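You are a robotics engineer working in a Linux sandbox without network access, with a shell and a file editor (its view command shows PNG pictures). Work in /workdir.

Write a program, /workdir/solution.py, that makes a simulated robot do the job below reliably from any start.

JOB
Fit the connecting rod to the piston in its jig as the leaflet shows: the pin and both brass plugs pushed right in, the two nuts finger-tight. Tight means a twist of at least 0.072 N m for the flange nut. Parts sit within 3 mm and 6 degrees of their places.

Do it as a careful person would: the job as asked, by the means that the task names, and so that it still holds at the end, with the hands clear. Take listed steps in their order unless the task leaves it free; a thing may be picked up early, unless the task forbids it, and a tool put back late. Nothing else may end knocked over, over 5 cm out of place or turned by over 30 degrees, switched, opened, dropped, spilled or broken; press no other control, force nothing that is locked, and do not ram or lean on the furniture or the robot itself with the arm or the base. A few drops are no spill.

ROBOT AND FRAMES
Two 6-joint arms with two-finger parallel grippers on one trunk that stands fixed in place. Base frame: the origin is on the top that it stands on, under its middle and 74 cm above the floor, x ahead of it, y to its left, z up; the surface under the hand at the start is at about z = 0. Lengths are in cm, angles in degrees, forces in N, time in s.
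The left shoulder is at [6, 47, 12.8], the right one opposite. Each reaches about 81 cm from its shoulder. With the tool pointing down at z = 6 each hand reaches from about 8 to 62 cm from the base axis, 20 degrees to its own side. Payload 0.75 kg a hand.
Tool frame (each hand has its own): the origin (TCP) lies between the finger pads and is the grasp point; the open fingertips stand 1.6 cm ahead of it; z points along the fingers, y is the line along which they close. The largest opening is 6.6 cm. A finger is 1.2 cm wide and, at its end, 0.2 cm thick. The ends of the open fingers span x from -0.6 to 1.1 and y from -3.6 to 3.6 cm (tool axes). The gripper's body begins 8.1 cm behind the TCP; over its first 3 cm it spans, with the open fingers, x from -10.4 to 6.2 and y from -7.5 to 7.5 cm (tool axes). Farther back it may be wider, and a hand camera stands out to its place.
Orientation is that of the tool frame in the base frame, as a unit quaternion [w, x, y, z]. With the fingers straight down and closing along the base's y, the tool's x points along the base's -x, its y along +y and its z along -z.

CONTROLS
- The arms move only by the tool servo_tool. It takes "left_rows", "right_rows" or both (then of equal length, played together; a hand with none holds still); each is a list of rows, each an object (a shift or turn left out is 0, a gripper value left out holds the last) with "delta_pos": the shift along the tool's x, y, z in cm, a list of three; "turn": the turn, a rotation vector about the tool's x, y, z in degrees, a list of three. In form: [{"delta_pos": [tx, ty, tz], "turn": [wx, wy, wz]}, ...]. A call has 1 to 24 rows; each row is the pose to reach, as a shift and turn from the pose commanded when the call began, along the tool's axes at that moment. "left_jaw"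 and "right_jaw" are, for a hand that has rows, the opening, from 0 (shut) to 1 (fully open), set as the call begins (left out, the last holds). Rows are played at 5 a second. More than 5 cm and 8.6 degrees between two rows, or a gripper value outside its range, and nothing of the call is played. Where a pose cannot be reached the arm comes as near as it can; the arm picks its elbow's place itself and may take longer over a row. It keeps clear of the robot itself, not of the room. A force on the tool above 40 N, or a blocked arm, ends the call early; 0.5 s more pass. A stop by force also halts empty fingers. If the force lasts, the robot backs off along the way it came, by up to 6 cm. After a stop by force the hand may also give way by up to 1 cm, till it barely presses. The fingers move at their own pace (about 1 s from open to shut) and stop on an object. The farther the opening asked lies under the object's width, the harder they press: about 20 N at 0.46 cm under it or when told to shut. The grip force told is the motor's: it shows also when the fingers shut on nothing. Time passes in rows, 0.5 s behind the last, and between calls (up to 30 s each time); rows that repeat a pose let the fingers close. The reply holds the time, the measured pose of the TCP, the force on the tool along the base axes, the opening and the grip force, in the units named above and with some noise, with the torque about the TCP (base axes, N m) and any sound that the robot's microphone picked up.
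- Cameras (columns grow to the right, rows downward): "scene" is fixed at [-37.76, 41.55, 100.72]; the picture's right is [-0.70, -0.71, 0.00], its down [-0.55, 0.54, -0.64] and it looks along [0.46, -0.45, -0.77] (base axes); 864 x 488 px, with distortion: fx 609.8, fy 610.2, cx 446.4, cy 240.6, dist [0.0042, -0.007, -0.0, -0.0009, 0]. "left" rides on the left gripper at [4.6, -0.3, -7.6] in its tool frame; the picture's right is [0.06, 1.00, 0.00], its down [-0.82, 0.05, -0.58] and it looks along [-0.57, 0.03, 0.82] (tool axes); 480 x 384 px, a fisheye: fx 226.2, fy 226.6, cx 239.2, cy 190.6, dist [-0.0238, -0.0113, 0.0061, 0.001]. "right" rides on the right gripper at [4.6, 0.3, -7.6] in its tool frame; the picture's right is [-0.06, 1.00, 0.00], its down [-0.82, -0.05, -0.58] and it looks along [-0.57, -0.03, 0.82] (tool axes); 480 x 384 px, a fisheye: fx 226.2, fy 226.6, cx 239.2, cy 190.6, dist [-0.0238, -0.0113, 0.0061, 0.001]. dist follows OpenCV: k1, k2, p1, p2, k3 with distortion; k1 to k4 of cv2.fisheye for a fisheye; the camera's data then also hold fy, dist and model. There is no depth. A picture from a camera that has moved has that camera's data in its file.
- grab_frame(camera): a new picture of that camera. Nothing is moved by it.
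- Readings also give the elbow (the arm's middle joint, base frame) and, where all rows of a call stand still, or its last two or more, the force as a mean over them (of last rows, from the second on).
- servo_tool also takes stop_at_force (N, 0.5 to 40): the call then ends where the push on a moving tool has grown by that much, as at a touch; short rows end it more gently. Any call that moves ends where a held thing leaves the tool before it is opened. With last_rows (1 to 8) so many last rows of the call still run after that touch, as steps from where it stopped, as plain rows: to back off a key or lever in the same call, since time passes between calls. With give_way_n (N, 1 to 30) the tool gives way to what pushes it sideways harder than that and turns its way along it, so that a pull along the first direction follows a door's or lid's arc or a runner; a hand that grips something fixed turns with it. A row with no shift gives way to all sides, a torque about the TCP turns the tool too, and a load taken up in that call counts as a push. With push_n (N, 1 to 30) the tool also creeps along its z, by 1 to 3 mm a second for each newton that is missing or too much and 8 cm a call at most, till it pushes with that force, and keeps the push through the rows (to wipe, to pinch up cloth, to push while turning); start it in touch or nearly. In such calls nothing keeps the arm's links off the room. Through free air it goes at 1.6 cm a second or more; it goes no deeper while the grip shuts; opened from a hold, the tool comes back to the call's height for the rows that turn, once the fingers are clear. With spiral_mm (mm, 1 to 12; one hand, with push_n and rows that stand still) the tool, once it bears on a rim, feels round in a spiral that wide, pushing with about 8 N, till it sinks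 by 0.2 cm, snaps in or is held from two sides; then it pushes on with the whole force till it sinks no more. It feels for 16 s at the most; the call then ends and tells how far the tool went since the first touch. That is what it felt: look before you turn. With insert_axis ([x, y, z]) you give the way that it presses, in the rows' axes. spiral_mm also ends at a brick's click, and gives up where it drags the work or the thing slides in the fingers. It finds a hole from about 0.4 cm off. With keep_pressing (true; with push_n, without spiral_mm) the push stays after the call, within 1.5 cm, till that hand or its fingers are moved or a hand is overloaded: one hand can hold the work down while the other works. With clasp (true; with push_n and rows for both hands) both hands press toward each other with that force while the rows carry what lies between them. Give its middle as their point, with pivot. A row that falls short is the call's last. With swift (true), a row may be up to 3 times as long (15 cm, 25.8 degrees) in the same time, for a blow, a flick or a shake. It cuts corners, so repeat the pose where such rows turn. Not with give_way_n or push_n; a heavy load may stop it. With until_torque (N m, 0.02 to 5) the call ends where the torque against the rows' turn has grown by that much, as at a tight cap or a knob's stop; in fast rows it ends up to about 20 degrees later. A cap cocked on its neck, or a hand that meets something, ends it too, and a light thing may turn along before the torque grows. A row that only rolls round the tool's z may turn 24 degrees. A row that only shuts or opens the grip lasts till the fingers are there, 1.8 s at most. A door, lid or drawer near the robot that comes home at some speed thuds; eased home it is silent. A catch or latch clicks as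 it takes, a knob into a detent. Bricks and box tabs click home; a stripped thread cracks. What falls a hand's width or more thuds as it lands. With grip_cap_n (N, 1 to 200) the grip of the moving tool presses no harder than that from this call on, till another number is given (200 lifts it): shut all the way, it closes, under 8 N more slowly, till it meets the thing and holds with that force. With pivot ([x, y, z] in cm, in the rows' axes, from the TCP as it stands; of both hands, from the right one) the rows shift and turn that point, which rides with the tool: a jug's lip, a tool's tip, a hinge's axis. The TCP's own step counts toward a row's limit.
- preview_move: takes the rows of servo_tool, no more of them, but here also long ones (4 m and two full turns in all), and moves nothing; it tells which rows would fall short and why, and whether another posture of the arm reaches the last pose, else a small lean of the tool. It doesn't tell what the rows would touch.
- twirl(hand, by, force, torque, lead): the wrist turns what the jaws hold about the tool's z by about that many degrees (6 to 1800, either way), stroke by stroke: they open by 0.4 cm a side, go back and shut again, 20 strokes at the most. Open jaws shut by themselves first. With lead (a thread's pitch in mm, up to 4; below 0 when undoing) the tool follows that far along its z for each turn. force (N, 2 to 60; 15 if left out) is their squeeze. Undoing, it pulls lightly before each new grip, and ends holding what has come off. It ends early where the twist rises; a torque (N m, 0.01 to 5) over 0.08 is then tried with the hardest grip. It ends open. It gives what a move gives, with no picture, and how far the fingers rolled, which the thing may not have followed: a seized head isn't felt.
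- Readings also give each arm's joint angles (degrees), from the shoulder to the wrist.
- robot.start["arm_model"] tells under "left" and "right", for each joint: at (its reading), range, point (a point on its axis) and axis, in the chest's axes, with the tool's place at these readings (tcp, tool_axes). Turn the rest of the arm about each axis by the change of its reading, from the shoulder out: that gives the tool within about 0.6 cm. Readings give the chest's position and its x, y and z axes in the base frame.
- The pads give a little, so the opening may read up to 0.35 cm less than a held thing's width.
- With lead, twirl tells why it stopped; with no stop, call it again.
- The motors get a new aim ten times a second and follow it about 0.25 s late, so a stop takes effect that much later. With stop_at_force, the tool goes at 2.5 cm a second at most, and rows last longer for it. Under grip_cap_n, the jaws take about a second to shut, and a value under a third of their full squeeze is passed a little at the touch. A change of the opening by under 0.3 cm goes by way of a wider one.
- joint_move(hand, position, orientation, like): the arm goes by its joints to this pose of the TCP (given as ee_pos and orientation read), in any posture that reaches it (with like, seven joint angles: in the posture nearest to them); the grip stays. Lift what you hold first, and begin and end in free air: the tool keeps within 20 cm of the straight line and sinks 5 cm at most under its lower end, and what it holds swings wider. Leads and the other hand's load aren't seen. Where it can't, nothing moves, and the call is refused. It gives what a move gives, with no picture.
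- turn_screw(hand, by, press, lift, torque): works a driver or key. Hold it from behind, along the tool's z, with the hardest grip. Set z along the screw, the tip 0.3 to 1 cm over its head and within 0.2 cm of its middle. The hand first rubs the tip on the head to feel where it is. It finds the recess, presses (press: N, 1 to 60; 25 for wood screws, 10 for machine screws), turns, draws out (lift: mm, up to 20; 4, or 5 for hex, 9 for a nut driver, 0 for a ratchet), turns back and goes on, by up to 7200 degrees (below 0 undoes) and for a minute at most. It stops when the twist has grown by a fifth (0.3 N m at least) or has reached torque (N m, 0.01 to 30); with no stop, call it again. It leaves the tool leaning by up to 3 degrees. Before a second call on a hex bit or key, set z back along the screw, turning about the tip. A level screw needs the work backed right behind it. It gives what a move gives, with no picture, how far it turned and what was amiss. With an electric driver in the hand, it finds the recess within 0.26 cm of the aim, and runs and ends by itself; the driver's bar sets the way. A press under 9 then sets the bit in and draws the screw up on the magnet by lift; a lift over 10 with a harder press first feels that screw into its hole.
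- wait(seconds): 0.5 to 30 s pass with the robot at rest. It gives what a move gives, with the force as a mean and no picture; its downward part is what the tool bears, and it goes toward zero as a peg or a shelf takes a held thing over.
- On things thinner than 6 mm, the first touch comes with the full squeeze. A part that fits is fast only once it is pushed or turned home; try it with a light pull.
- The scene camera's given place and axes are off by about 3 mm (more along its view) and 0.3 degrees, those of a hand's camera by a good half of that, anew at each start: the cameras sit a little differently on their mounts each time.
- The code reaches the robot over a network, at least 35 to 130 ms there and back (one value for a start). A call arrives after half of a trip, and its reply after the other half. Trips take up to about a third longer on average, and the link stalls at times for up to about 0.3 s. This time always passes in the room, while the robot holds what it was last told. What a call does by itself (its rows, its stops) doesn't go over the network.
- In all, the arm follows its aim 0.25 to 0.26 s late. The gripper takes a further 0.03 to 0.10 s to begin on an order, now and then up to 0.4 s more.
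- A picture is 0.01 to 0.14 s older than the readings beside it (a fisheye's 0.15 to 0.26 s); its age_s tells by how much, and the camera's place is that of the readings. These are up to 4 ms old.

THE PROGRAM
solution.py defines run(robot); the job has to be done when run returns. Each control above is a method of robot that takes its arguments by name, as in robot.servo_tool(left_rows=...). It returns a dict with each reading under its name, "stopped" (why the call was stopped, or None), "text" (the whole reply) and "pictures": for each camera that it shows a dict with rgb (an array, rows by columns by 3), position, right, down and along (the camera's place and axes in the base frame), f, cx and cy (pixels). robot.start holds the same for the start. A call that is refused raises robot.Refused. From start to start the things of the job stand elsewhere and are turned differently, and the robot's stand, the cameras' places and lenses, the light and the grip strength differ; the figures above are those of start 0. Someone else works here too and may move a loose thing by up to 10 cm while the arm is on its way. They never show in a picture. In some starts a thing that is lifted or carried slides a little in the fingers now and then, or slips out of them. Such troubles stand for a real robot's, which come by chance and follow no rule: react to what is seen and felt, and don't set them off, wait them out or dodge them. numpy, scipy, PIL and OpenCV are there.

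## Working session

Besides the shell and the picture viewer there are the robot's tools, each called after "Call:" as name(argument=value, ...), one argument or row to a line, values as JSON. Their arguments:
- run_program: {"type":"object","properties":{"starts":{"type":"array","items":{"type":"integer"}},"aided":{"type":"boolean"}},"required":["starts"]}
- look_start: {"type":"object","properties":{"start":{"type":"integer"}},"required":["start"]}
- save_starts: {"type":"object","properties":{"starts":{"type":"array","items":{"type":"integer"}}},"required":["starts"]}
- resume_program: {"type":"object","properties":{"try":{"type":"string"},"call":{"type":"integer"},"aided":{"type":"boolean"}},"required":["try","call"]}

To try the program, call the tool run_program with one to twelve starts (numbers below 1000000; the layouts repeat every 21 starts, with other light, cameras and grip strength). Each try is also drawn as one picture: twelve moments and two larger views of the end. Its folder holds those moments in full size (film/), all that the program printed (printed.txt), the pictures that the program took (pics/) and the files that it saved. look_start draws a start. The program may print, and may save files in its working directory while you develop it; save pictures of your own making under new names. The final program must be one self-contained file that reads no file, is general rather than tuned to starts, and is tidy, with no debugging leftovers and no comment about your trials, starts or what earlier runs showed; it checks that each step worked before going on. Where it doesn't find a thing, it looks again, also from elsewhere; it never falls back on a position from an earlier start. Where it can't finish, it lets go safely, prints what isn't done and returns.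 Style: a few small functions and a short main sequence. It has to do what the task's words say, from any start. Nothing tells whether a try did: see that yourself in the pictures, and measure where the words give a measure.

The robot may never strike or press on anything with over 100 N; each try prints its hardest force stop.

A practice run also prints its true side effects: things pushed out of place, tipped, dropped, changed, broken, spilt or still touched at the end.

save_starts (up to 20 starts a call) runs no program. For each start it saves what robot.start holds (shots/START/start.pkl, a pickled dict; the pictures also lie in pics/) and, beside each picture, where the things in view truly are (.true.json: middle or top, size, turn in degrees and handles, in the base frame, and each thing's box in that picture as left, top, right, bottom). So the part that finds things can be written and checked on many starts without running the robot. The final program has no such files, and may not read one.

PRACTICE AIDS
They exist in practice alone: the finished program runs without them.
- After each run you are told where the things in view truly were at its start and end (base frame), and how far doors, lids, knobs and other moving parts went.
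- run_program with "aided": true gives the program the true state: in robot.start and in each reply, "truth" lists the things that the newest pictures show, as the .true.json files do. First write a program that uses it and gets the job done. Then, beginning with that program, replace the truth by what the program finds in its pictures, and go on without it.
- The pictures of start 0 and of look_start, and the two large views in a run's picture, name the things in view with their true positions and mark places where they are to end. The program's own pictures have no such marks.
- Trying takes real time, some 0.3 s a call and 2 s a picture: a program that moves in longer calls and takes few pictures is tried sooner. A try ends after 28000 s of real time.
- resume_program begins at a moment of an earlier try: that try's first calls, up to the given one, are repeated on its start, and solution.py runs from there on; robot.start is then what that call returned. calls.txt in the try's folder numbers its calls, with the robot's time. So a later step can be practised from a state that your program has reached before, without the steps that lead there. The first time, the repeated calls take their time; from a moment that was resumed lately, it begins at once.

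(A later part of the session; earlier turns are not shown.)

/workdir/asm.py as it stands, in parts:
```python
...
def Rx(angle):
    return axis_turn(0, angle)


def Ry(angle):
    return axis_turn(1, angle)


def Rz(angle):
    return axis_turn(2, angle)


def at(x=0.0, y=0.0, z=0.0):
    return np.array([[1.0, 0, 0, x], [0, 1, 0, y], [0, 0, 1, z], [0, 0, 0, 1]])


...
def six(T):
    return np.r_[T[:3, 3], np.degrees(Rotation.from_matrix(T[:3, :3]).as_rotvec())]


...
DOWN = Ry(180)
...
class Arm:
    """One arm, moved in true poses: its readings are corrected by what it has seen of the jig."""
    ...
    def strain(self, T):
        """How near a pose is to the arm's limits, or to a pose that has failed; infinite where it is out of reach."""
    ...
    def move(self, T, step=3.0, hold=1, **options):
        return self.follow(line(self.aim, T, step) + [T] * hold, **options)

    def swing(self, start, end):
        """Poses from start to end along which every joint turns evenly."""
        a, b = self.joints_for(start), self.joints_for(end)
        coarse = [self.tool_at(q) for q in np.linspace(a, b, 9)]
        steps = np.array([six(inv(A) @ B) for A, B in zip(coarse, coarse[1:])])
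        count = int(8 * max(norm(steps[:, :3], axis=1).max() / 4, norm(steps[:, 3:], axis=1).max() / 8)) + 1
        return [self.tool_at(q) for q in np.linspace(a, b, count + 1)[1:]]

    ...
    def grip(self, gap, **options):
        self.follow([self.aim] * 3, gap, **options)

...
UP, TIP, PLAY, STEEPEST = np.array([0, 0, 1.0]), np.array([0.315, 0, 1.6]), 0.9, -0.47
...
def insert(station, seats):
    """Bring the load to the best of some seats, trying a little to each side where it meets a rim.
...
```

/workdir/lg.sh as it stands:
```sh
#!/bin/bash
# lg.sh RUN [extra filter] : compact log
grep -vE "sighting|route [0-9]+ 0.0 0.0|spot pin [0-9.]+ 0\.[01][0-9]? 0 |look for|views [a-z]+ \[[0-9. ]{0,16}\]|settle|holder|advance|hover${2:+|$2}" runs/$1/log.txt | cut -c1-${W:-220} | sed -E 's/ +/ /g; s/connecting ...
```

```bash
cd /workdir && ./lg.sh 034_start13 "jig offset|piston|views" | sed -n '/STEP plug/,$p' | head -90 | cut -c1-200
```

```text
[182 360s] === STEP plug
[186 371s] route 16 0.32 0.0
[188 377s] spot plug 0.66 0.35 0.19 [ 8.34 13.72 0.75 14.19 16.28 -81.29]
[188 377s] choose plug 0.0 ('left', 0, False)
[190 389s] last look plug 0.33 [ 0.06 -0.04 -0.01] [-0.57 -0.07 -0.56] TRUE [([7.7, 13.3, 0.7], 97.0, 20), ([3.4, 34.5, 0.7], 129.0, 20)]
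[200 405s] gripped plug 1.43 [-0.06 -0.13 -0.01 0.21 -0.45 0.46]
[202 407s] in hand plug 1.43 [ 0.47 -0.02 0.08 -1.98 0.45 -0.18 0.33 0.64] True TRUE [([7.7, 13.9, 5.1], 96.0, 21), ([3.4, 34.5, 0.7], 129.0, 20)]
[205 412s] in hand plug 1.43 [ 0.48 0.01 0.03 0.13 0.46 -0.22 0.44 4.44] True TRUE [([16.2, 5.5, 6.9], 88.0, 52), ([3.4, 34.5, 0.7], 129.0, 20)]
[214 428s] inserted plug 0.39 (0, 0) [-1.36 0.05 -0.25] [-0.59 0.05 -0.06] TRUE [([16.0, 2.5, 7.1], 88.0, 52), ([3.4, 34.5, 0.7], 129.0, 20)]
[218 433s] pushed plug 0 0.07 3.0 TRUE [([16.8, 10.7, 0.7], 83.0, 32), ([3.4, 34.5, 0.7], 129.0, 20)] [([16.0, -0.3, 7.2], -90.0, 93)] [([16.0, 0.0, 7.1], -90.0, 0)]
[226 446s] route 1 5.48 0.3
[228 448s] pushed plug 1 0.07 3.0 TRUE [([16.8, 10.7, 0.7], 83.0, 32), ([3.4, 34.5, 0.7], 129.0, 20)] [([16.0, -0.3, 7.2], -90.0, 93)] [([16.0, 0.0, 7.1], -90.0, 0)]
[228 448s] TROUBLE plug the plug has not stayed in the bore
[237 481s] spot plug 0.62 0.29 0.19 [ 17.32 11.08 0.82 16.09 15.41 -91.42]
[237 481s] choose plug 23.38 ('left', 1, False)
[238 490s] route 19 12.63 0.51
[240 497s] last look plug 0.32 [ 0.17 0.08 -0.02] [-0.47 0.14 -4.66] TRUE [([16.8, 10.7, 0.7], 83.0, 32), ([3.4, 34.5, 0.7], 129.0, 20)]
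[242 501s] !! servo_tool ['stopped in row 6 (left hand): the force on the tool passed its limit at 46 N (the readings are from after the stop); the commanded pose is now the measured one']
[242 501s] TROUBLE plug the left arm was stopped: stopped in row 6 (left hand): the force on the tool passed its limit at 46 N (the readings are from after the stop); the commanded pose is now the mea
[242 501s] route 28 10.95 0.3
[250 525s] spot plug 0.69 0.33 0.18 [ 17.5 11.21 0.83 16.58 15.09 -94.33]
[250 525s] choose plug 20.16 ('left', 7, array([ 35.5 , 9.5 , 0.68, -81.04, 140.36, 14.29]))
[250 525s] route 40 2.21 0.05
[253 541s] last look plug 0.31 [-0.01 0.04 -0.01] [ 0.43 -0.07 1.53] TRUE [([16.8, 10.7, 0.7], 83.0, 32), ([3.4, 34.5, 0.7], 129.0, 20)]
[261 553s] gripped plug 1.4 [-0.31 0.09 0.01 -0.12 -0.66 0.08]
[263 555s] in hand plug 1.43 [ 0.32 0.08 0.06 2.29 0.44 -0.19 0.67 6.57] False TRUE [([16.8, 11.3, 5.1], 83.0, 33), ([3.4, 34.5, 0.7], 129.0, 20)]
[263 555s] route 18 5.48 0.3
[266 561s] in hand plug 1.43 [ 0.48 0.02 -0.01 0.67 0.45 -0.13 0.24 -1.75] True TRUE [([34.5, 8.5, 3.6], 57.0, 37), ([3.4, 34.5, 0.7], 129.0, 20)]
[274 574s] inserted plug -0.01 (0, 0) [-0.61 -0.2 -0.29] [ 0.07 -0.18 -0.12] TRUE [([34.7, 8.6, 0.9], 57.0, 37), ([3.4, 34.5, 0.7], 129.0, 20)]
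[276 577s] route 14 52.14 7.05
[282 593s] spot plug 0.62 0.32 0.19 [ 35.25 9.26 0.79 19.74 12.56 -113.74]
[282 593s] choose plug 5.48 ('left', 0, False)
[284 599s] last look plug 0.32 [ 0. 0.01 -0.01] [-0.45 0.19 -0.1 ] TRUE [([34.5, 8.8, 0.7], 65.0, 58), ([3.4, 34.5, 0.7], 129.0, 20)]
[292 611s] gripped plug 1.41 [ 0.01 0.08 0.03 -0.11 0.03 -0.47]
[294 613s] in hand plug 1.41 [ 0.51 -0.03 0.03 -1.13 0.51 -0.12 0.18 -2.09] True TRUE [([34.0, 9.2, 4.5], 66.0, 57), ([3.4, 34.5, 0.7], 129.0, 20)]
[297 620s] in hand plug 1.41 [ 0.49 0.02 0.03 0.13 0.49 -0. 0.08 -0.76] True TRUE [([16.1, 5.3, 7.3], 91.0, 96), ([3.4, 34.5, 0.7], 129.0, 20)]
[310 644s] inserted plug 0.17 (0, 0) [-1.08 -0.05 -0.13] [-0.37 -0.05 0.01] TRUE [([16.0, 2.2, 7.2], 90.0, 96), ([3.4, 34.5, 0.7], 129.0, 20)]
[314 648s] pushed plug 0 0.32 3.15 TRUE [([16.0, 2.1, 7.2], 90.0, 97), ([3.4, 34.5, 0.7], 129.0, 20)] [([16.0, -0.6, 7.2], -90.0, 94)] [([16.0, 0.0, 7.1], -90.0, 0)]
[325 664s] pushed plug 1 0.3 2.79 TRUE [([16.0, 1.7, 7.2], 91.0, 98), ([3.4, 34.5, 0.7], 129.0, 20)] [([16.0, -0.6, 7.2], -90.0, 94)] [([16.0, 0.0, 7.1], -90.0, 0)]
[325 664s] CHECKPOINT 3 cpu 105.29
[325 664s] === STEP plug
[333 691s] spot plug 0.52 0.25 0.4 [ -0.51 -26.86 0.91 98.14 -21.27 136.24]
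[333 691s] spot plug 0.13 0.25 0.4 [ -0.51 -26.86 0.91 -12.55 -107.23 -16.85]
[333 691s] spot plug 1 0.23 0.4 [ -0.03 -26.89 -0.04 -0.7 59.34 -2.51]
[340 719s] spot plug 0.52 0.33 0.41 [ 15.6 -25.33 0.77 77.46 -63.65 77.39]
[340 719s] spot plug 0.15 0.32 0.41 [ 15.6 -25.33 0.77 77.81 -63.4 77.72]
[340 719s] spot plug 1 0.33 0.41 [ 15.6 -25.33 0.77 77.46 -63.65 77.39]
[348 742s] spot plug 0.67 0.36 0.21 [ 3.92 34.82 0.71 8.6 18.56 -49.24]
[348 742s] choose plug 40.87 ('left', 13, array([ 0.5 , 16.5 , 0.68, -15.69, 15.69, 89. ]))
[348 742s] route 29 11.22 0.33
[351 756s] last look plug 0.31 [ 0.04 -0.03 -0.01] [-0.21 -0.17 -0.42] TRUE [([16.0, 1.7, 7.2], 91.0, 98), ([3.4, 34.5, 0.7], 129.0, 20)]
[352 758s] !! servo_tool ["left hand out of reach, approached as far as the arm can: row 6 (row 6: the arm would meet the robot's body; short by 0.3 cm and 0.0 degrees)"]
[352 758s] TROUBLE plug the left arm was stopped: out of reach
[352 758s] route 25 13.75 1.89
[360 778s] spot plug 0.68 0.36 0.22 [ 3.92 34.83 0.71 8.55 18.59 -48.9 ]
[360 778s] choose plug 45.23 ('left', 14, array([ 0.5 , 16.5 , 0.8 , 127.28, 127.28, 0. ]))
[362 786s] last look plug 0.32 [-0.04 0.09 -0.02] [-0.18 -0.19 0.3 ] TRUE [([16.0, 1.7, 7.2], 91.0, 98), ([3.4, 34.5, 0.7], 129.0, 20)]
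[371 800s] gripped plug 1.44 [ 0.08 -0.15 -0.02 -0.09 0.53 -0.2 ]
[372 801s] !! servo_tool ["left hand out of reach, approached as far as the arm can: row 2 (row 2: the arm would meet the robot's body; short by 1.5 cm and 0.0 degrees)"]
[372 801s] TROUBLE plug the left arm was stopped: out of reach
[372 801s] route 37 10.9 1.19
[373 807s] !! servo_tool ['heard: thud, thud, thud', 'stopped in row 14 (left hand): the held thing left the tool; the commanded pose is now the measured one']
[373 807s] TROUBLE plug the left arm was stopped: stopped in row 14 (left hand): the held thing left the tool; the commanded pose is now the measured one
[382 828s] spot plug 1 0.05 0.07 [ 6.99 26.2 0.77 49.28 21.59 -125.21]
[387 851s] route 16 0.64 0.0
[391 863s] spot plug 0.51 0.28 0.38 [ 15.61 -25.32 0.83 44.54 -81.7 44.54]
[391 863s] spot plug 0.14 0.28 0.38 [ 15.63 -25.31 0.84 -48.33 -80.29 -48.12]
[391 863s] spot plug 0.13 0.28 0.38 [ 15.63 -25.3 0.84 63.16 -72.84 63.18]
[391 863s] spot plug 1 0.05 0.04 [ 15.63 -28.99 2.03 0.01 -0.04 22.85]
[391 863s] route 14 5.48 0.3
[417 926s] spot plug 0.5 0.35 0.45 [ -0.4 -26.86 0.72 -62.79 -73.22 -62.77]
[417 926s] spot plug 1 0.32 0.45 [ -0.4 -26.84 0.65 -56.37 -82.83 -68.58]
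[424 948s] spot plug 0.54 0.3 0.39 [ 15.66 -25.38 1.1 32.05 -85.83 32. ]
[424 948s] spot plug 0.17 0.29 0.39 [ 15.66 -25.38 1.1 -90.7 -52.32 -90.77]
[424 948s] spot plug 1 0.29 0.4 [ 15.67 -25.37 1.08 -60.82 -74.25 -60.9 ]
[429 968s] spot plug 0.2 0.13 0.13 [ 36.41 -30.5 1.32 -49.53 47.06 63.91]
[429 968s] spot plug 1 0.11 0.12 [ 36.36 -37.81 3.13 37.19 -10.79 122.5 ]
[437 996s] spot plug 0.6 0.33 0.42 [ -0.4 -26.83 1.3 103.98 -37.93 103.94]
[437 996s] spot plug 0.43 0.28 0.37 [ 15.6 -25.47 1.19 -16.55 -88.84 -16.74]
[437 996s] spot plug 0.18 0.34 0.42 [ -0.4 -26.83 1.3 31.71 -85.79 31.82]
[437 996s] spot plug 0.13 0.05 0.05 [ 15.69 -29.04 1.36 0. -0.02 22.69]
[437 996s] spot plug 1 0.09 0.09 [ 4.4 -32.1 0.6 -0.01 -0.07 -19.87]
[437 996s] route 11 4.76 0.23
[460 1047s] route 13 1.62 0.03
[462 1052s] spot plug 0.49 0.26 0.39 [ -0.51 -26.82 0.9 65.69 -76.82 91.8 ]
[462 1052s] spot plug 0.13 0.27 0.39 [ -0.33 -26.79 0.8 105.61 -36. 105.57]
[462 1052s] spot plug 1 0.26 0.39 [ -0.51 -26.82 0.9 65.69 -76.82 91.8 ]
[470 1085s] spot plug 0.55 0.29 0.39 [ 15.74 -25.18 1.04 62.81 -73.06 62.89]
[470 1085s] spot plug 0.15 0.29 0.39 [ 15.73 -25.24 0.84 15.5 -82. 18.05]
[470 1085s] spot plug 0.13 0.29 0.39 [ 15.75 -25.18 1.03 30.22 -86.17 30.33]
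```

```bash
cd /workdir && ./lg.sh 034_start19 "jig offset|piston|views" | sed -n '/CHECKPOINT 3/,$p' | head -90 | cut -c1-190 | sed -E 's/TRUE.*//; s/left hand out of reach, approached as far as the arm can//'
```

```text
[261 470s] CHECKPOINT 3 cpu 63.89
[261 470s] === STEP plug
[261 470s] route 31 21.91 0.3
[264 482s] route 13 20.26 0.3
[269 496s] spot plug 0.69 0.31 0.22 [ 4.38 35.45 0.83 18.89 13.46 -107.87]
[269 496s] choose plug 10.0 ('left', 13, array([ 39. , 6. , 0.68, -10.47, 18.13, 59.37]))
[271 502s] last look plug 0.31 [ 0. 0. -0.01] [ 0.3 -0.16 3.24] 
[272 504s] !! servo_tool [": row 3 (row 3: the arm would meet the robot's body; short by 0.5 cm and 1.0 degrees)"]
[272 504s] TROUBLE plug the left arm was stopped: out of reach
[279 519s] spot plug 0.73 0.27 0.2 [ 4.4 35.49 0.78 18.58 13.75 -105.81]
[279 519s] choose plug 20.32 ('left', 8, array([ 39. , 6. , 0.68, 145.57, 84.04, -25.67]))
[282 536s] last look plug 0.33 [-0.04 -0.19 -0.01] [ 0.23 -0.05 0.37] 
[283 538s] !! servo_tool [": row 7 (row 7: the arm would meet the robot's body; short by 0.4 cm and 0.0 degrees)"]
[283 538s] TROUBLE plug the left arm was stopped: out of reach
[284 542s] !! servo_tool [": row 1 (row 1: the arm would meet the robot's body; short by 2.1 cm and 0.0 degrees)"]
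[289 554s] spot plug 0.56 0.27 0.21 [ 4.33 35.53 0.71 19.43 13.27 -110.12]
[289 554s] choose plug 23.52 ('left', 14, array([ 39. , 6. , 0.68, 145.57, 84.04, -25.67]))
[289 554s] route 14 4.71 0.22
[291 561s] last look plug 0.29 [ 0.04 -0.06 -0. ] [ 0.16 -0.19 5.22] 
[292 563s] !! servo_tool [": row 5 (row 5: the arm would meet the robot's body; short by 0.3 cm and 0.0 degrees)"]
[292 563s] TROUBLE plug the left arm was stopped: out of reach
[292 563s] route 45 4.89 0.24
[300 586s] spot plug 0.69 0.29 0.21 [ 4.38 35.48 0.73 18.82 13.57 -107.22]
[300 586s] choose plug 30.0 ('left', 13, array([ 39. , 6. , 0.68, -10.47, 18.13, 59.37]))
[301 593s] !! servo_tool [": row 11 (row 11: the arm would meet the robot's body; short by 0.3 cm and 4.0 degrees)"]
[301 593s] TROUBLE plug the left arm was stopped: out of reach
[309 611s] spot plug 0.66 0.3 0.19 [ 4.38 35.48 0.73 18.79 13.56 -107.18]
[309 611s] choose plug 38.05 ('left', 8, array([ 39. , 6. , 0.68, 145.57, 84.04, -25.67]))
[312 627s] last look plug 0.33 [-0.04 -0.1 -0.01] [ 0.31 -0.17 3.12] 
[313 629s] !! servo_tool [": row 5 (row 5: the arm would meet the robot's body; short by 0.6 cm and 1.0 degrees)"]
[313 629s] TROUBLE plug the left arm was stopped: out of reach
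[314 632s] !! servo_tool [": row 1 (row 1: the arm would meet the robot's body; short by 1.5 cm and 0.0 degrees)"]
[315 634s] !! servo_tool [": row 1 (row 1: the arm would meet the robot's body; short by 1.3 cm and 0.0 degrees)"]
[316 637s] !! servo_tool [": row 1 (row 1: the arm would meet the robot's body; short by 1.1 cm and 0.0 degrees)"]
[324 656s] spot plug 0.51 0.24 0.29 [ 12.76 -24.25 1.58 16.28 15.41 -92.14]
[324 656s] spot plug 0.26 0.18 0.18 [ 12.58 -25.13 0.53 17.68 14.52 -100.06]
[324 656s] spot plug 0.23 0.18 0.18 [ 12.53 -24.97 0.89 -0.02 -0.01 -106.13]
[324 656s] spot plug 0.19 0.22 0.29 [ 12.81 -24.19 1.23 58.93 15.16 -91.38]
[324 656s] spot plug 1 0.08 0.09 [ 5.28 -13.02 0.68 -7.85 18.99 44.52]
[331 681s] spot plug 0.5 0.25 0.41 [ 1.39 -27.28 0.89 -40.47 -96.62 -50.65]
[331 681s] spot plug 0.37 0.22 0.31 [ 12.78 -23.91 1.41 -116.78 -20.1 -116.76]
[331 681s] spot plug 0.13 0.12 0.13 [ 5.1 -13.52 1.03 -13.79 16.68 78.27]
[331 681s] spot plug 1 0.24 0.41 [ 1.43 -27.28 0.83 65.18 -74.65 88.51]
[331 681s] choose plug 20.74 ('right', 8, array([ 21.5 , -11.5 , 0.68, 0. , 160. , 0. ]))
[331 681s] route 15 5.48 0.3
[333 697s] last look plug 0.1 [-0.4 1.14 0.01] [ 0.05 -0.01 -2.62] 
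[333 697s] TROUBLE plug the plug is no longer there
[341 715s] spot plug 0.65 0.31 0.21 [ 4.4 35.43 0.87 18.44 13.7 -105.61]
[341 715s] choose plug 40.68 ('left', 14, array([ 39. , 6. , 0.68, 145.57, 84.04, -25.67]))
[343 724s] last look plug 0.27 [-0.16 -0.28 -0.03] [ 0.12 -0.08 2.2 ] 
[351 736s] gripped plug 0.71 [ 0.06 0.02 -0.11 -0.1 0.32 0.26]
[353 740s] TROUBLE plug the plug was not gripped well
[353 740s] route 47 6.18 0.38
[357 755s] route 8 1.36 0.02
[362 768s] spot plug 0.67 0.31 0.21 [ 4.54 35.86 0.74 19.9 12.62 -113.91]
[362 768s] choose plug 32.76 ('left', 14, array([ 39. , 6. , 0.68, 145.57, 84.04, -25.67]))
[362 768s] route 39 5.48 0.3
[365 782s] last look plug 0.29 [ 0.02 -0.05 -0.02] [ 0.12 -0.11 2.58] 
[367 786s] !! servo_tool [": row 5 (row 5: the arm would meet the robot's body; short by 0.5 cm and 1.0 degrees)"]
[367 786s] TROUBLE plug the left arm was stopped: out of reach
[374 800s] spot plug 0.69 0.33 0.21 [ 4.56 35.81 0.8 19.32 13.03 -110.7 ]
[374 800s] choose plug 40.0 ('left', 13, array([ 39. , 6. , 0.68, -10.47, 18.13, 59.37]))
[374 800s] route 13 1.38 0.02
[375 805s] !! servo_tool [": row 6 (row 6: the arm would meet the robot's body; short by 0.5 cm and 4.0 degrees)"]
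[375 805s] TROUBLE plug the left arm was stopped: out of reach
[383 827s] spot plug 0.69 0.32 0.2 [ 4.58 35.81 0.82 19.67 12.8 -112.69]
[383 827s] choose plug 41.94 ('left', 26, array([39. , 6. , 0.8, 0. , 0. , 60. ]))
[383 827s] route 19 19.72 1.87
[385 837s] last look plug 0.34 [-0.02 -0.07 -0. ] [-0.3 0.08 1.2 ] 
[387 842s] !! servo_tool [": row 5 (row 5: the arm would meet the robot's body; short by 0.4 cm and 0.0 degrees)"]
[387 842s] TROUBLE plug the left arm was stopped: out of reach
[387 842s] route 28 13.63 1.52
[395 861s] spot plug 0.65 0.32 0.21 [ 4.56 35.85 0.73 19.84 12.64 -113.63]
[395 861s] choose plug 53.21 ('left', 14, array([ 39. , 6. , 0.68, 145.57, 84.04, -25.67]))
[395 861s] route 40 4.23 0.18
[398 877s] last look plug 0.3 [-0.02 0.01 -0.02] [ 0.07 -0.1 2.75] 
[399 879s] !! servo_tool [": row 4 (row 4: the arm would meet the robot's body; short by 0.4 cm and 0.0 degrees)"]
[399 879s] TROUBLE plug the left arm was stopped: out of reach
[406 892s] spot plug 0.69 0.32 0.22 [ 4.57 35.84 0.82 19.44 12.95 -111.31]
[406 892s] choose plug 61.88 ('left', 26, array([39. , 6. , 0.8, 0. , 0. , 60. ]))
[406 892s] route 19 19.57 1.85
[408 902s] last look plug 0.34 [-0.02 -0.12 -0.01] [-0.38 0.14 -0.02] 
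[409 904s] !! servo_tool [": row 6 (row 6: the arm would meet the robot's body; short by 0.4 cm and 0.0 degrees)"]
[409 904s] TROUBLE plug the left arm was stopped: out of reach
[409 904s] route 31 21.95 1.96
[417 925s] spot plug 0.67 0.33 0.2 [ 4.57 35.82 0.82 19.36 13.01 -111. ]
[417 925s] choose plug 62.23 ('left', 13, array([ 39. , 6. , 0.68, -10.47, 18.13, 59.37]))
[418 930s] !! servo_tool [": row 7 (row 7: the arm would meet the robot's body; short by 1.0 cm and 10.0 degrees)"]
[418 930s] TROUBLE plug the left arm was stopped: out of reach
[426 949s] spot plug 0.67 0.31 0.2 [ 4.56 35.83 0.75 19.53 12.89 -111.84]
```

```bash
cd /workdir && ls runs/034_start19/pics | tail -5; ls runs/034_start19/pics | wc -l; python - <<'E'
import glob,cv2,numpy as np
f=sorted(glob.glob('runs/034_start19/pics/*left.png'))
ims=[cv2.imread(x)[::-1,::-1] for x in f[-7:-1]]
cv2.imwrite('tmp/a.png',np.vstack([np.hstack(ims[:3]),np.hstack(ims[3:])]))
E
```

```text
475_left.png
478_left.json
478_left.png
480_left.json
480_left.png
218
```

View /workdir/tmp/a.png

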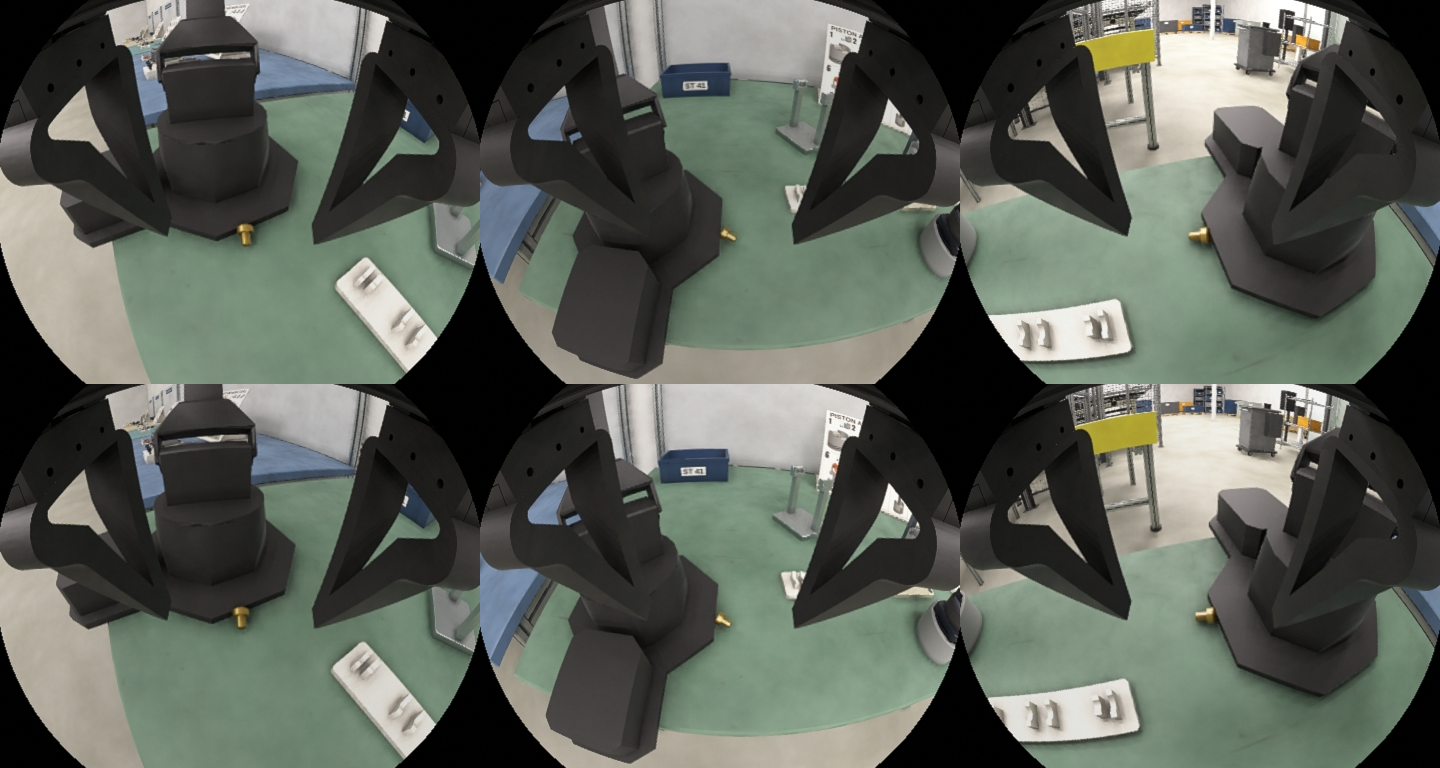

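```bash
cd /workdir && cat > solution.py <<'E'
import sys; sys.path.insert(0,'/workdir')
from dev import *
import re
def run(robot):
    L=Arm(robot,'left'); rng=np.random.default_rng(0); out=[]; t0=time.time()
    L.move(at(8,22,28)@DOWN@Rz(-60),gap=2.4,hold=4)
    def probe(az,z,yaw,lean,roll,gap):
        Ts=[at(6,47)@Rz(az)@at(r,0,z)@Rz(yaw)@Ry(180-lean)@Rx(roll)@at(*-TIP) for r in np.r_[19,17.5,16.5,15.5,np.arange(14.8,9.5,-.35)]]
        if max(L.strain(Ts[0]),L.strain(Ts[8]))>25: return
        H=at(z=10)@Ts[0]
        if L.strain(H)>25: return
        S=L.swing(L.aim,H); path=[S[int(i)] for i in np.linspace(0,len(S)-1,5)[1:]]+Ts
        rows=[six(inv(L.sent)@P) for P in path]
        try: txt=robot.preview_move(left_rows=[{"delta_pos": list(d[:3]), "turn": list(d[3:])} for d in rows])['text']
        except robot.Refused as e: txt='REFUSED '+str(e)
        out.append(((az,z,yaw,lean,roll,gap),path,txt)); return True
    while len(out)<500 and time.time()-t0<330:
        probe(rng.uniform(-125,20),rng.choice([.4,.4,1.5,3,5.5]),rng.uniform(0,360),rng.uniform(-42,60),rng.choice([0,0,0,15,-15]),2.4)
    pickle.dump(out,open('prev.pkl','wb'))
    for gap in(6.6,0):
        L.grip(gap); L.grip(gap)
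        for a,_,_ in out[:30]: probe(*a[:5],gap)
    pickle.dump(out,open('prev.pkl','wb')); print(len(out),time.time()-t0)
E
```

```text
(no output)
```

Call:
run_program(
  starts=[19],
  aided=true,
)

```text
start 19: the program ran to its end; ended at 72 s after 565 calls; force stops 0; side effects: none; picture: runs/035_start19/film.png
truly, at the start (base frame, cm): connecting rod middle [29.8, 20.0, 9.0], turned -59.0 degrees; gudgeon pin middle [7.9, 19.1, 0.8], turned 93.0 degrees; pin plug middle [3.3, 11.7, 0.7], turned 79.0 degrees; pin plug middle [4.2, 35.4, 0.7], turned 74.0 degrees; rod shell middle [3.8, -13.7, 0.8], turned 121.0 degrees; setting mandrel middle [29.2, -13.1, 1.7], turned 67.0 degrees; rod cap middle [33.1, -27.3, 1.1], turned 49.0 degrees; flange nut middle [1.1, -27.3, 0.5], turned -161.0 degrees; flange nut middle [12.4, -23.9, 1.7], turned 173.0 degrees; mandrel holder middle [21.0, -24.0, 1.1], turned -90.0 degrees; leaflet middle [54.7, -13.5, 13.3], turned -108.0 degrees; blue bench bin middle [59.0, 47.0, 3.8], turned -87.0 degrees; nut holder middle [11.6, -20.9, 0.9], turned -118.0 degrees; piston middle [16.0, 0.0, 7.1], turned -90.0 degrees; rod holder middle [29.8, 20.0, 6.1], turned -59.0 degrees
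truly, at the end (base frame, cm): connecting rod middle [29.8, 20.0, 9.0], turned -59.0 degrees; gudgeon pin middle [7.9, 19.1, 0.8], turned 93.0 degrees; pin plug middle [3.3, 11.7, 0.7], turned 79.0 degrees; pin plug middle [4.2, 35.4, 0.7], turned 74.0 degrees; rod shell middle [3.8, -13.7, 0.8], turned 121.0 degrees; setting mandrel middle [29.2, -13.1, 1.7], turned 67.0 degrees; rod cap middle [33.1, -27.3, 1.1], turned 49.0 degrees; flange nut middle [1.1, -27.3, 0.5], turned -161.0 degrees; flange nut middle [12.4, -23.9, 1.7], turned 173.0 degrees; pin holder middle [11.7, 18.7, 1.1], turned -87.0 degrees; mandrel holder middle [21.0, -24.0, 1.1], turned -90.0 degrees; leaflet middle [54.7, -13.5, 13.3], turned -108.0 degrees; piston middle [16.0, 0.0, 7.1], turned -90.0 degrees; rod holder middle [29.8, 20.0, 6.1], turned -59.0 degrees; nut holder middle [11.6, -20.9, 0.9], turned -118.0 degrees
560 257.33650255203247
```

```bash
cd /workdir && cp tmp/driver.py solution.py && cat solution.py && wc -l src/*.py asm.py && cat dev.py
```

```text
import sys; sys.path.insert(0,'/workdir')
from dev import drive
def run(robot): drive(robot)
    93 src/a_geometry.py
   140 src/b_shapes.py
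   199 src/c_pictures.py
   160 src/d_arm.py
    53 src/e_calibration.py
   192 src/f_bench.py
   103 src/g_parts.py
   132 src/h_station.py
    86 src/i_finding.py
   223 src/j_handling.py
   208 src/k_steps.py
  1589 asm.py
  3178 total
import sys; sys.path.insert(0,'/workdir')
import os; os.environ['OMP_NUM_THREADS']=os.environ['OPENBLAS_NUM_THREADS']='1'
import asm,pickle,time,traceback
from asm import *
np.set_printoptions(precision=2,suppress=True,linewidth=250)
NAMES={'connecting rod':'connecting rod','pin':'gudgeon pin','plug':'pin plug','rod shell':'rod shell','mandrel':'setting mandrel','rod cap':'rod cap','nut':'flange nut'}
class Log:
    """wraps the robot: counts calls, logs to log.txt"""
    def __init__(s,robot,first=0):
        s.r=robot; s.start=robot.start; s.n=first; s.f=open('log.txt','w',buffering=1); s.Refused=robot.Refused; s.t=0; s.truth={}; s.fresh={}; s.station=None; s.npic=0; s.keep=[]; s.shots=[]; s.kf=open('keep.pkl','wb')
        asm.note=s.note; s.see(robot.start)
    def note(s,*a):
        a=list(a)
        if a[0] in('in hand','examine','last look','pushed','believed','inserted') and s.fresh:
            a+=['TRUE',s.tell(NAMES[a[1]])]
            if a[0]=='pushed': a+=[s.tell('gudgeon pin'),s.tell('piston')]
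        if a[0]=='jig offset' and s.station.load and s.fresh:
            l=s.station.load; m=apply(l.arm.tool@l.pose,(l.part.shape.points.max(0)+l.part.shape.points.min(0))/2)+s.offset()-a[2]
            t=[t['centre'] for t in s.fresh.get(NAMES[l.part.name],[])]
            if t: a+=['ERR',min([m-x for x in t],key=norm)]
        if a[0]=='piston': a+=[s.tell('piston')]
        if a[0] in('in hand','pushed','examine','last look'): s.keep.append((s.n,a[0],a[1],s.shots[-(2 if a[0]=='examine' else 1):],s.station.load and s.station.load.pose,s.fresh)); pickle.dump(s.keep[-1],s.kf); s.keep.pop(); s.kf.flush()
        print(f'[{s.n} {s.t:.0f}s]',*[round(float(x),2) if isinstance(x,(float,np.floating)) else x for x in a],file=s.f)
    def offset(s): return np.r_[np.array(s.truth['piston'][0]['centre'][:2])-s.station.jig[:2,3],0]
    def tell(s,n): return [(t['centre'],t['yaw'],t['tilt']) for t in s.fresh.get(n,[])]
    def see(s,r):
        if r.get('truth'):
            d={}
            for t in r['truth']: d.setdefault(t['name'],[]).append(t)
            s.truth.update(d); s.fresh=d
    def __getattr__(s,k):
        if k.startswith('__'): raise AttributeError(k)
        def call(**kw):
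            s.n+=1
            try: r=getattr(s.r,k)(**kw)
            except s.Refused as e: s.note('!! REFUSED',str(e)[:300]); raise
            s.t=r.get('time_s',s.t); s.see(r)
            if k=='grab_frame' and s.station and kw['camera']!='scene':
                a=s.station.arms[kw['camera']=='right']; s.shots=s.shots[-2:]+[(a.name,a.joints,a.gap,r['pictures'][a.name])]
            if k!='grab_frame':
                ex=[l[:200] for l in r['text'].split('\n') if not l.strip().startswith(('left_','right_','chest','time_s','stops so')) and 'joints allow' not in l]
                ex=[l for l in ex if 'stops so far' not in l]
                if ex or r['stopped']: s.note('!!',k,ex)
            return r
        return call
    def show(s,*names):
        s.fresh={}; s.grab_frame(camera='scene')
        for n in names: s.note('TRUTH',n,s.tell(n))
def state(a): return f"{a.name} p{a.tool[:3,3]} aim{a.aim[:3,3]-a.tool[:3,3]} gap {a.gap} grip {a.reply[a.name+'_grip_force']} F{a.reply.get(a.name+'_mean force',a.reply[a.name+'_force'])} T{a.reply[a.name+'_torque']}"
def drive(robot,resume=None):
    """Runs asm.run with logging and a checkpoint after each part; resume=(run folder, number of parts done)"""
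    log=Log(robot); done=[]; install=asm.install; init=Station.__init__; old=None
    if resume:
        n,old,olddone=pickle.load(open(f'/workdir/runs/{resume[0]}/cp{resume[1]}.pkl','rb')); log.n=n
    def new_init(st,r):
        init(st,r); log.station=st
        if old:
            st.__dict__.update({k:v for k,v in old.__dict__.items() if k!='refused'}); st.set_known(); st.leads=[]
            for a in st.arms: a.robot=r
    Station.__init__=new_init
    if old:
        real={k:getattr(Station,k) for k in('survey','calibrate','find_holder')}
        for k in real: setattr(Station,k,lambda st:old.holder_pose)
    def checkpoint(st):
        keep=st.refused,st.room; st.refused=st.room=None
        for a in st.arms: a.robot=None
        pickle.dump((log.n,st,done),open(f'cp{len(done)}.pkl','wb')); st.refused,st.room=keep
        for a in st.arms: a.robot=log
        log.note('CHECKPOINT',len(done),'cpu',time.process_time())
    def new_install(st,part,*a,**k):
        if old and len(done)<len(olddone): done.append(olddone[len(done)]); return done[-1]
        if old:
            for key,f in real.items(): setattr(Station,key,f)
        if not done: st.holder_pose=a[2] if len(a)>2 else None; log.note('cal',[x.error for x in st.arms],six(st.jig)); checkpoint(st)
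        log.note('=== STEP',part.name); T=install(st,part,*a,**k); done.append(T); checkpoint(st); return T
    asm.install=new_install
    big=asm.big_end
    asm.big_end=lambda st: st.jig if old and len(done)<len(olddone) else big(st)
    push=asm.push_home
    asm.push_home=lambda *a: True if old and len(done)<len(olddone) else push(*a)
    try: asm.run(log)
    except BaseException: log.note('CRASH',traceback.format_exc()); raise
    log.note('END')
```

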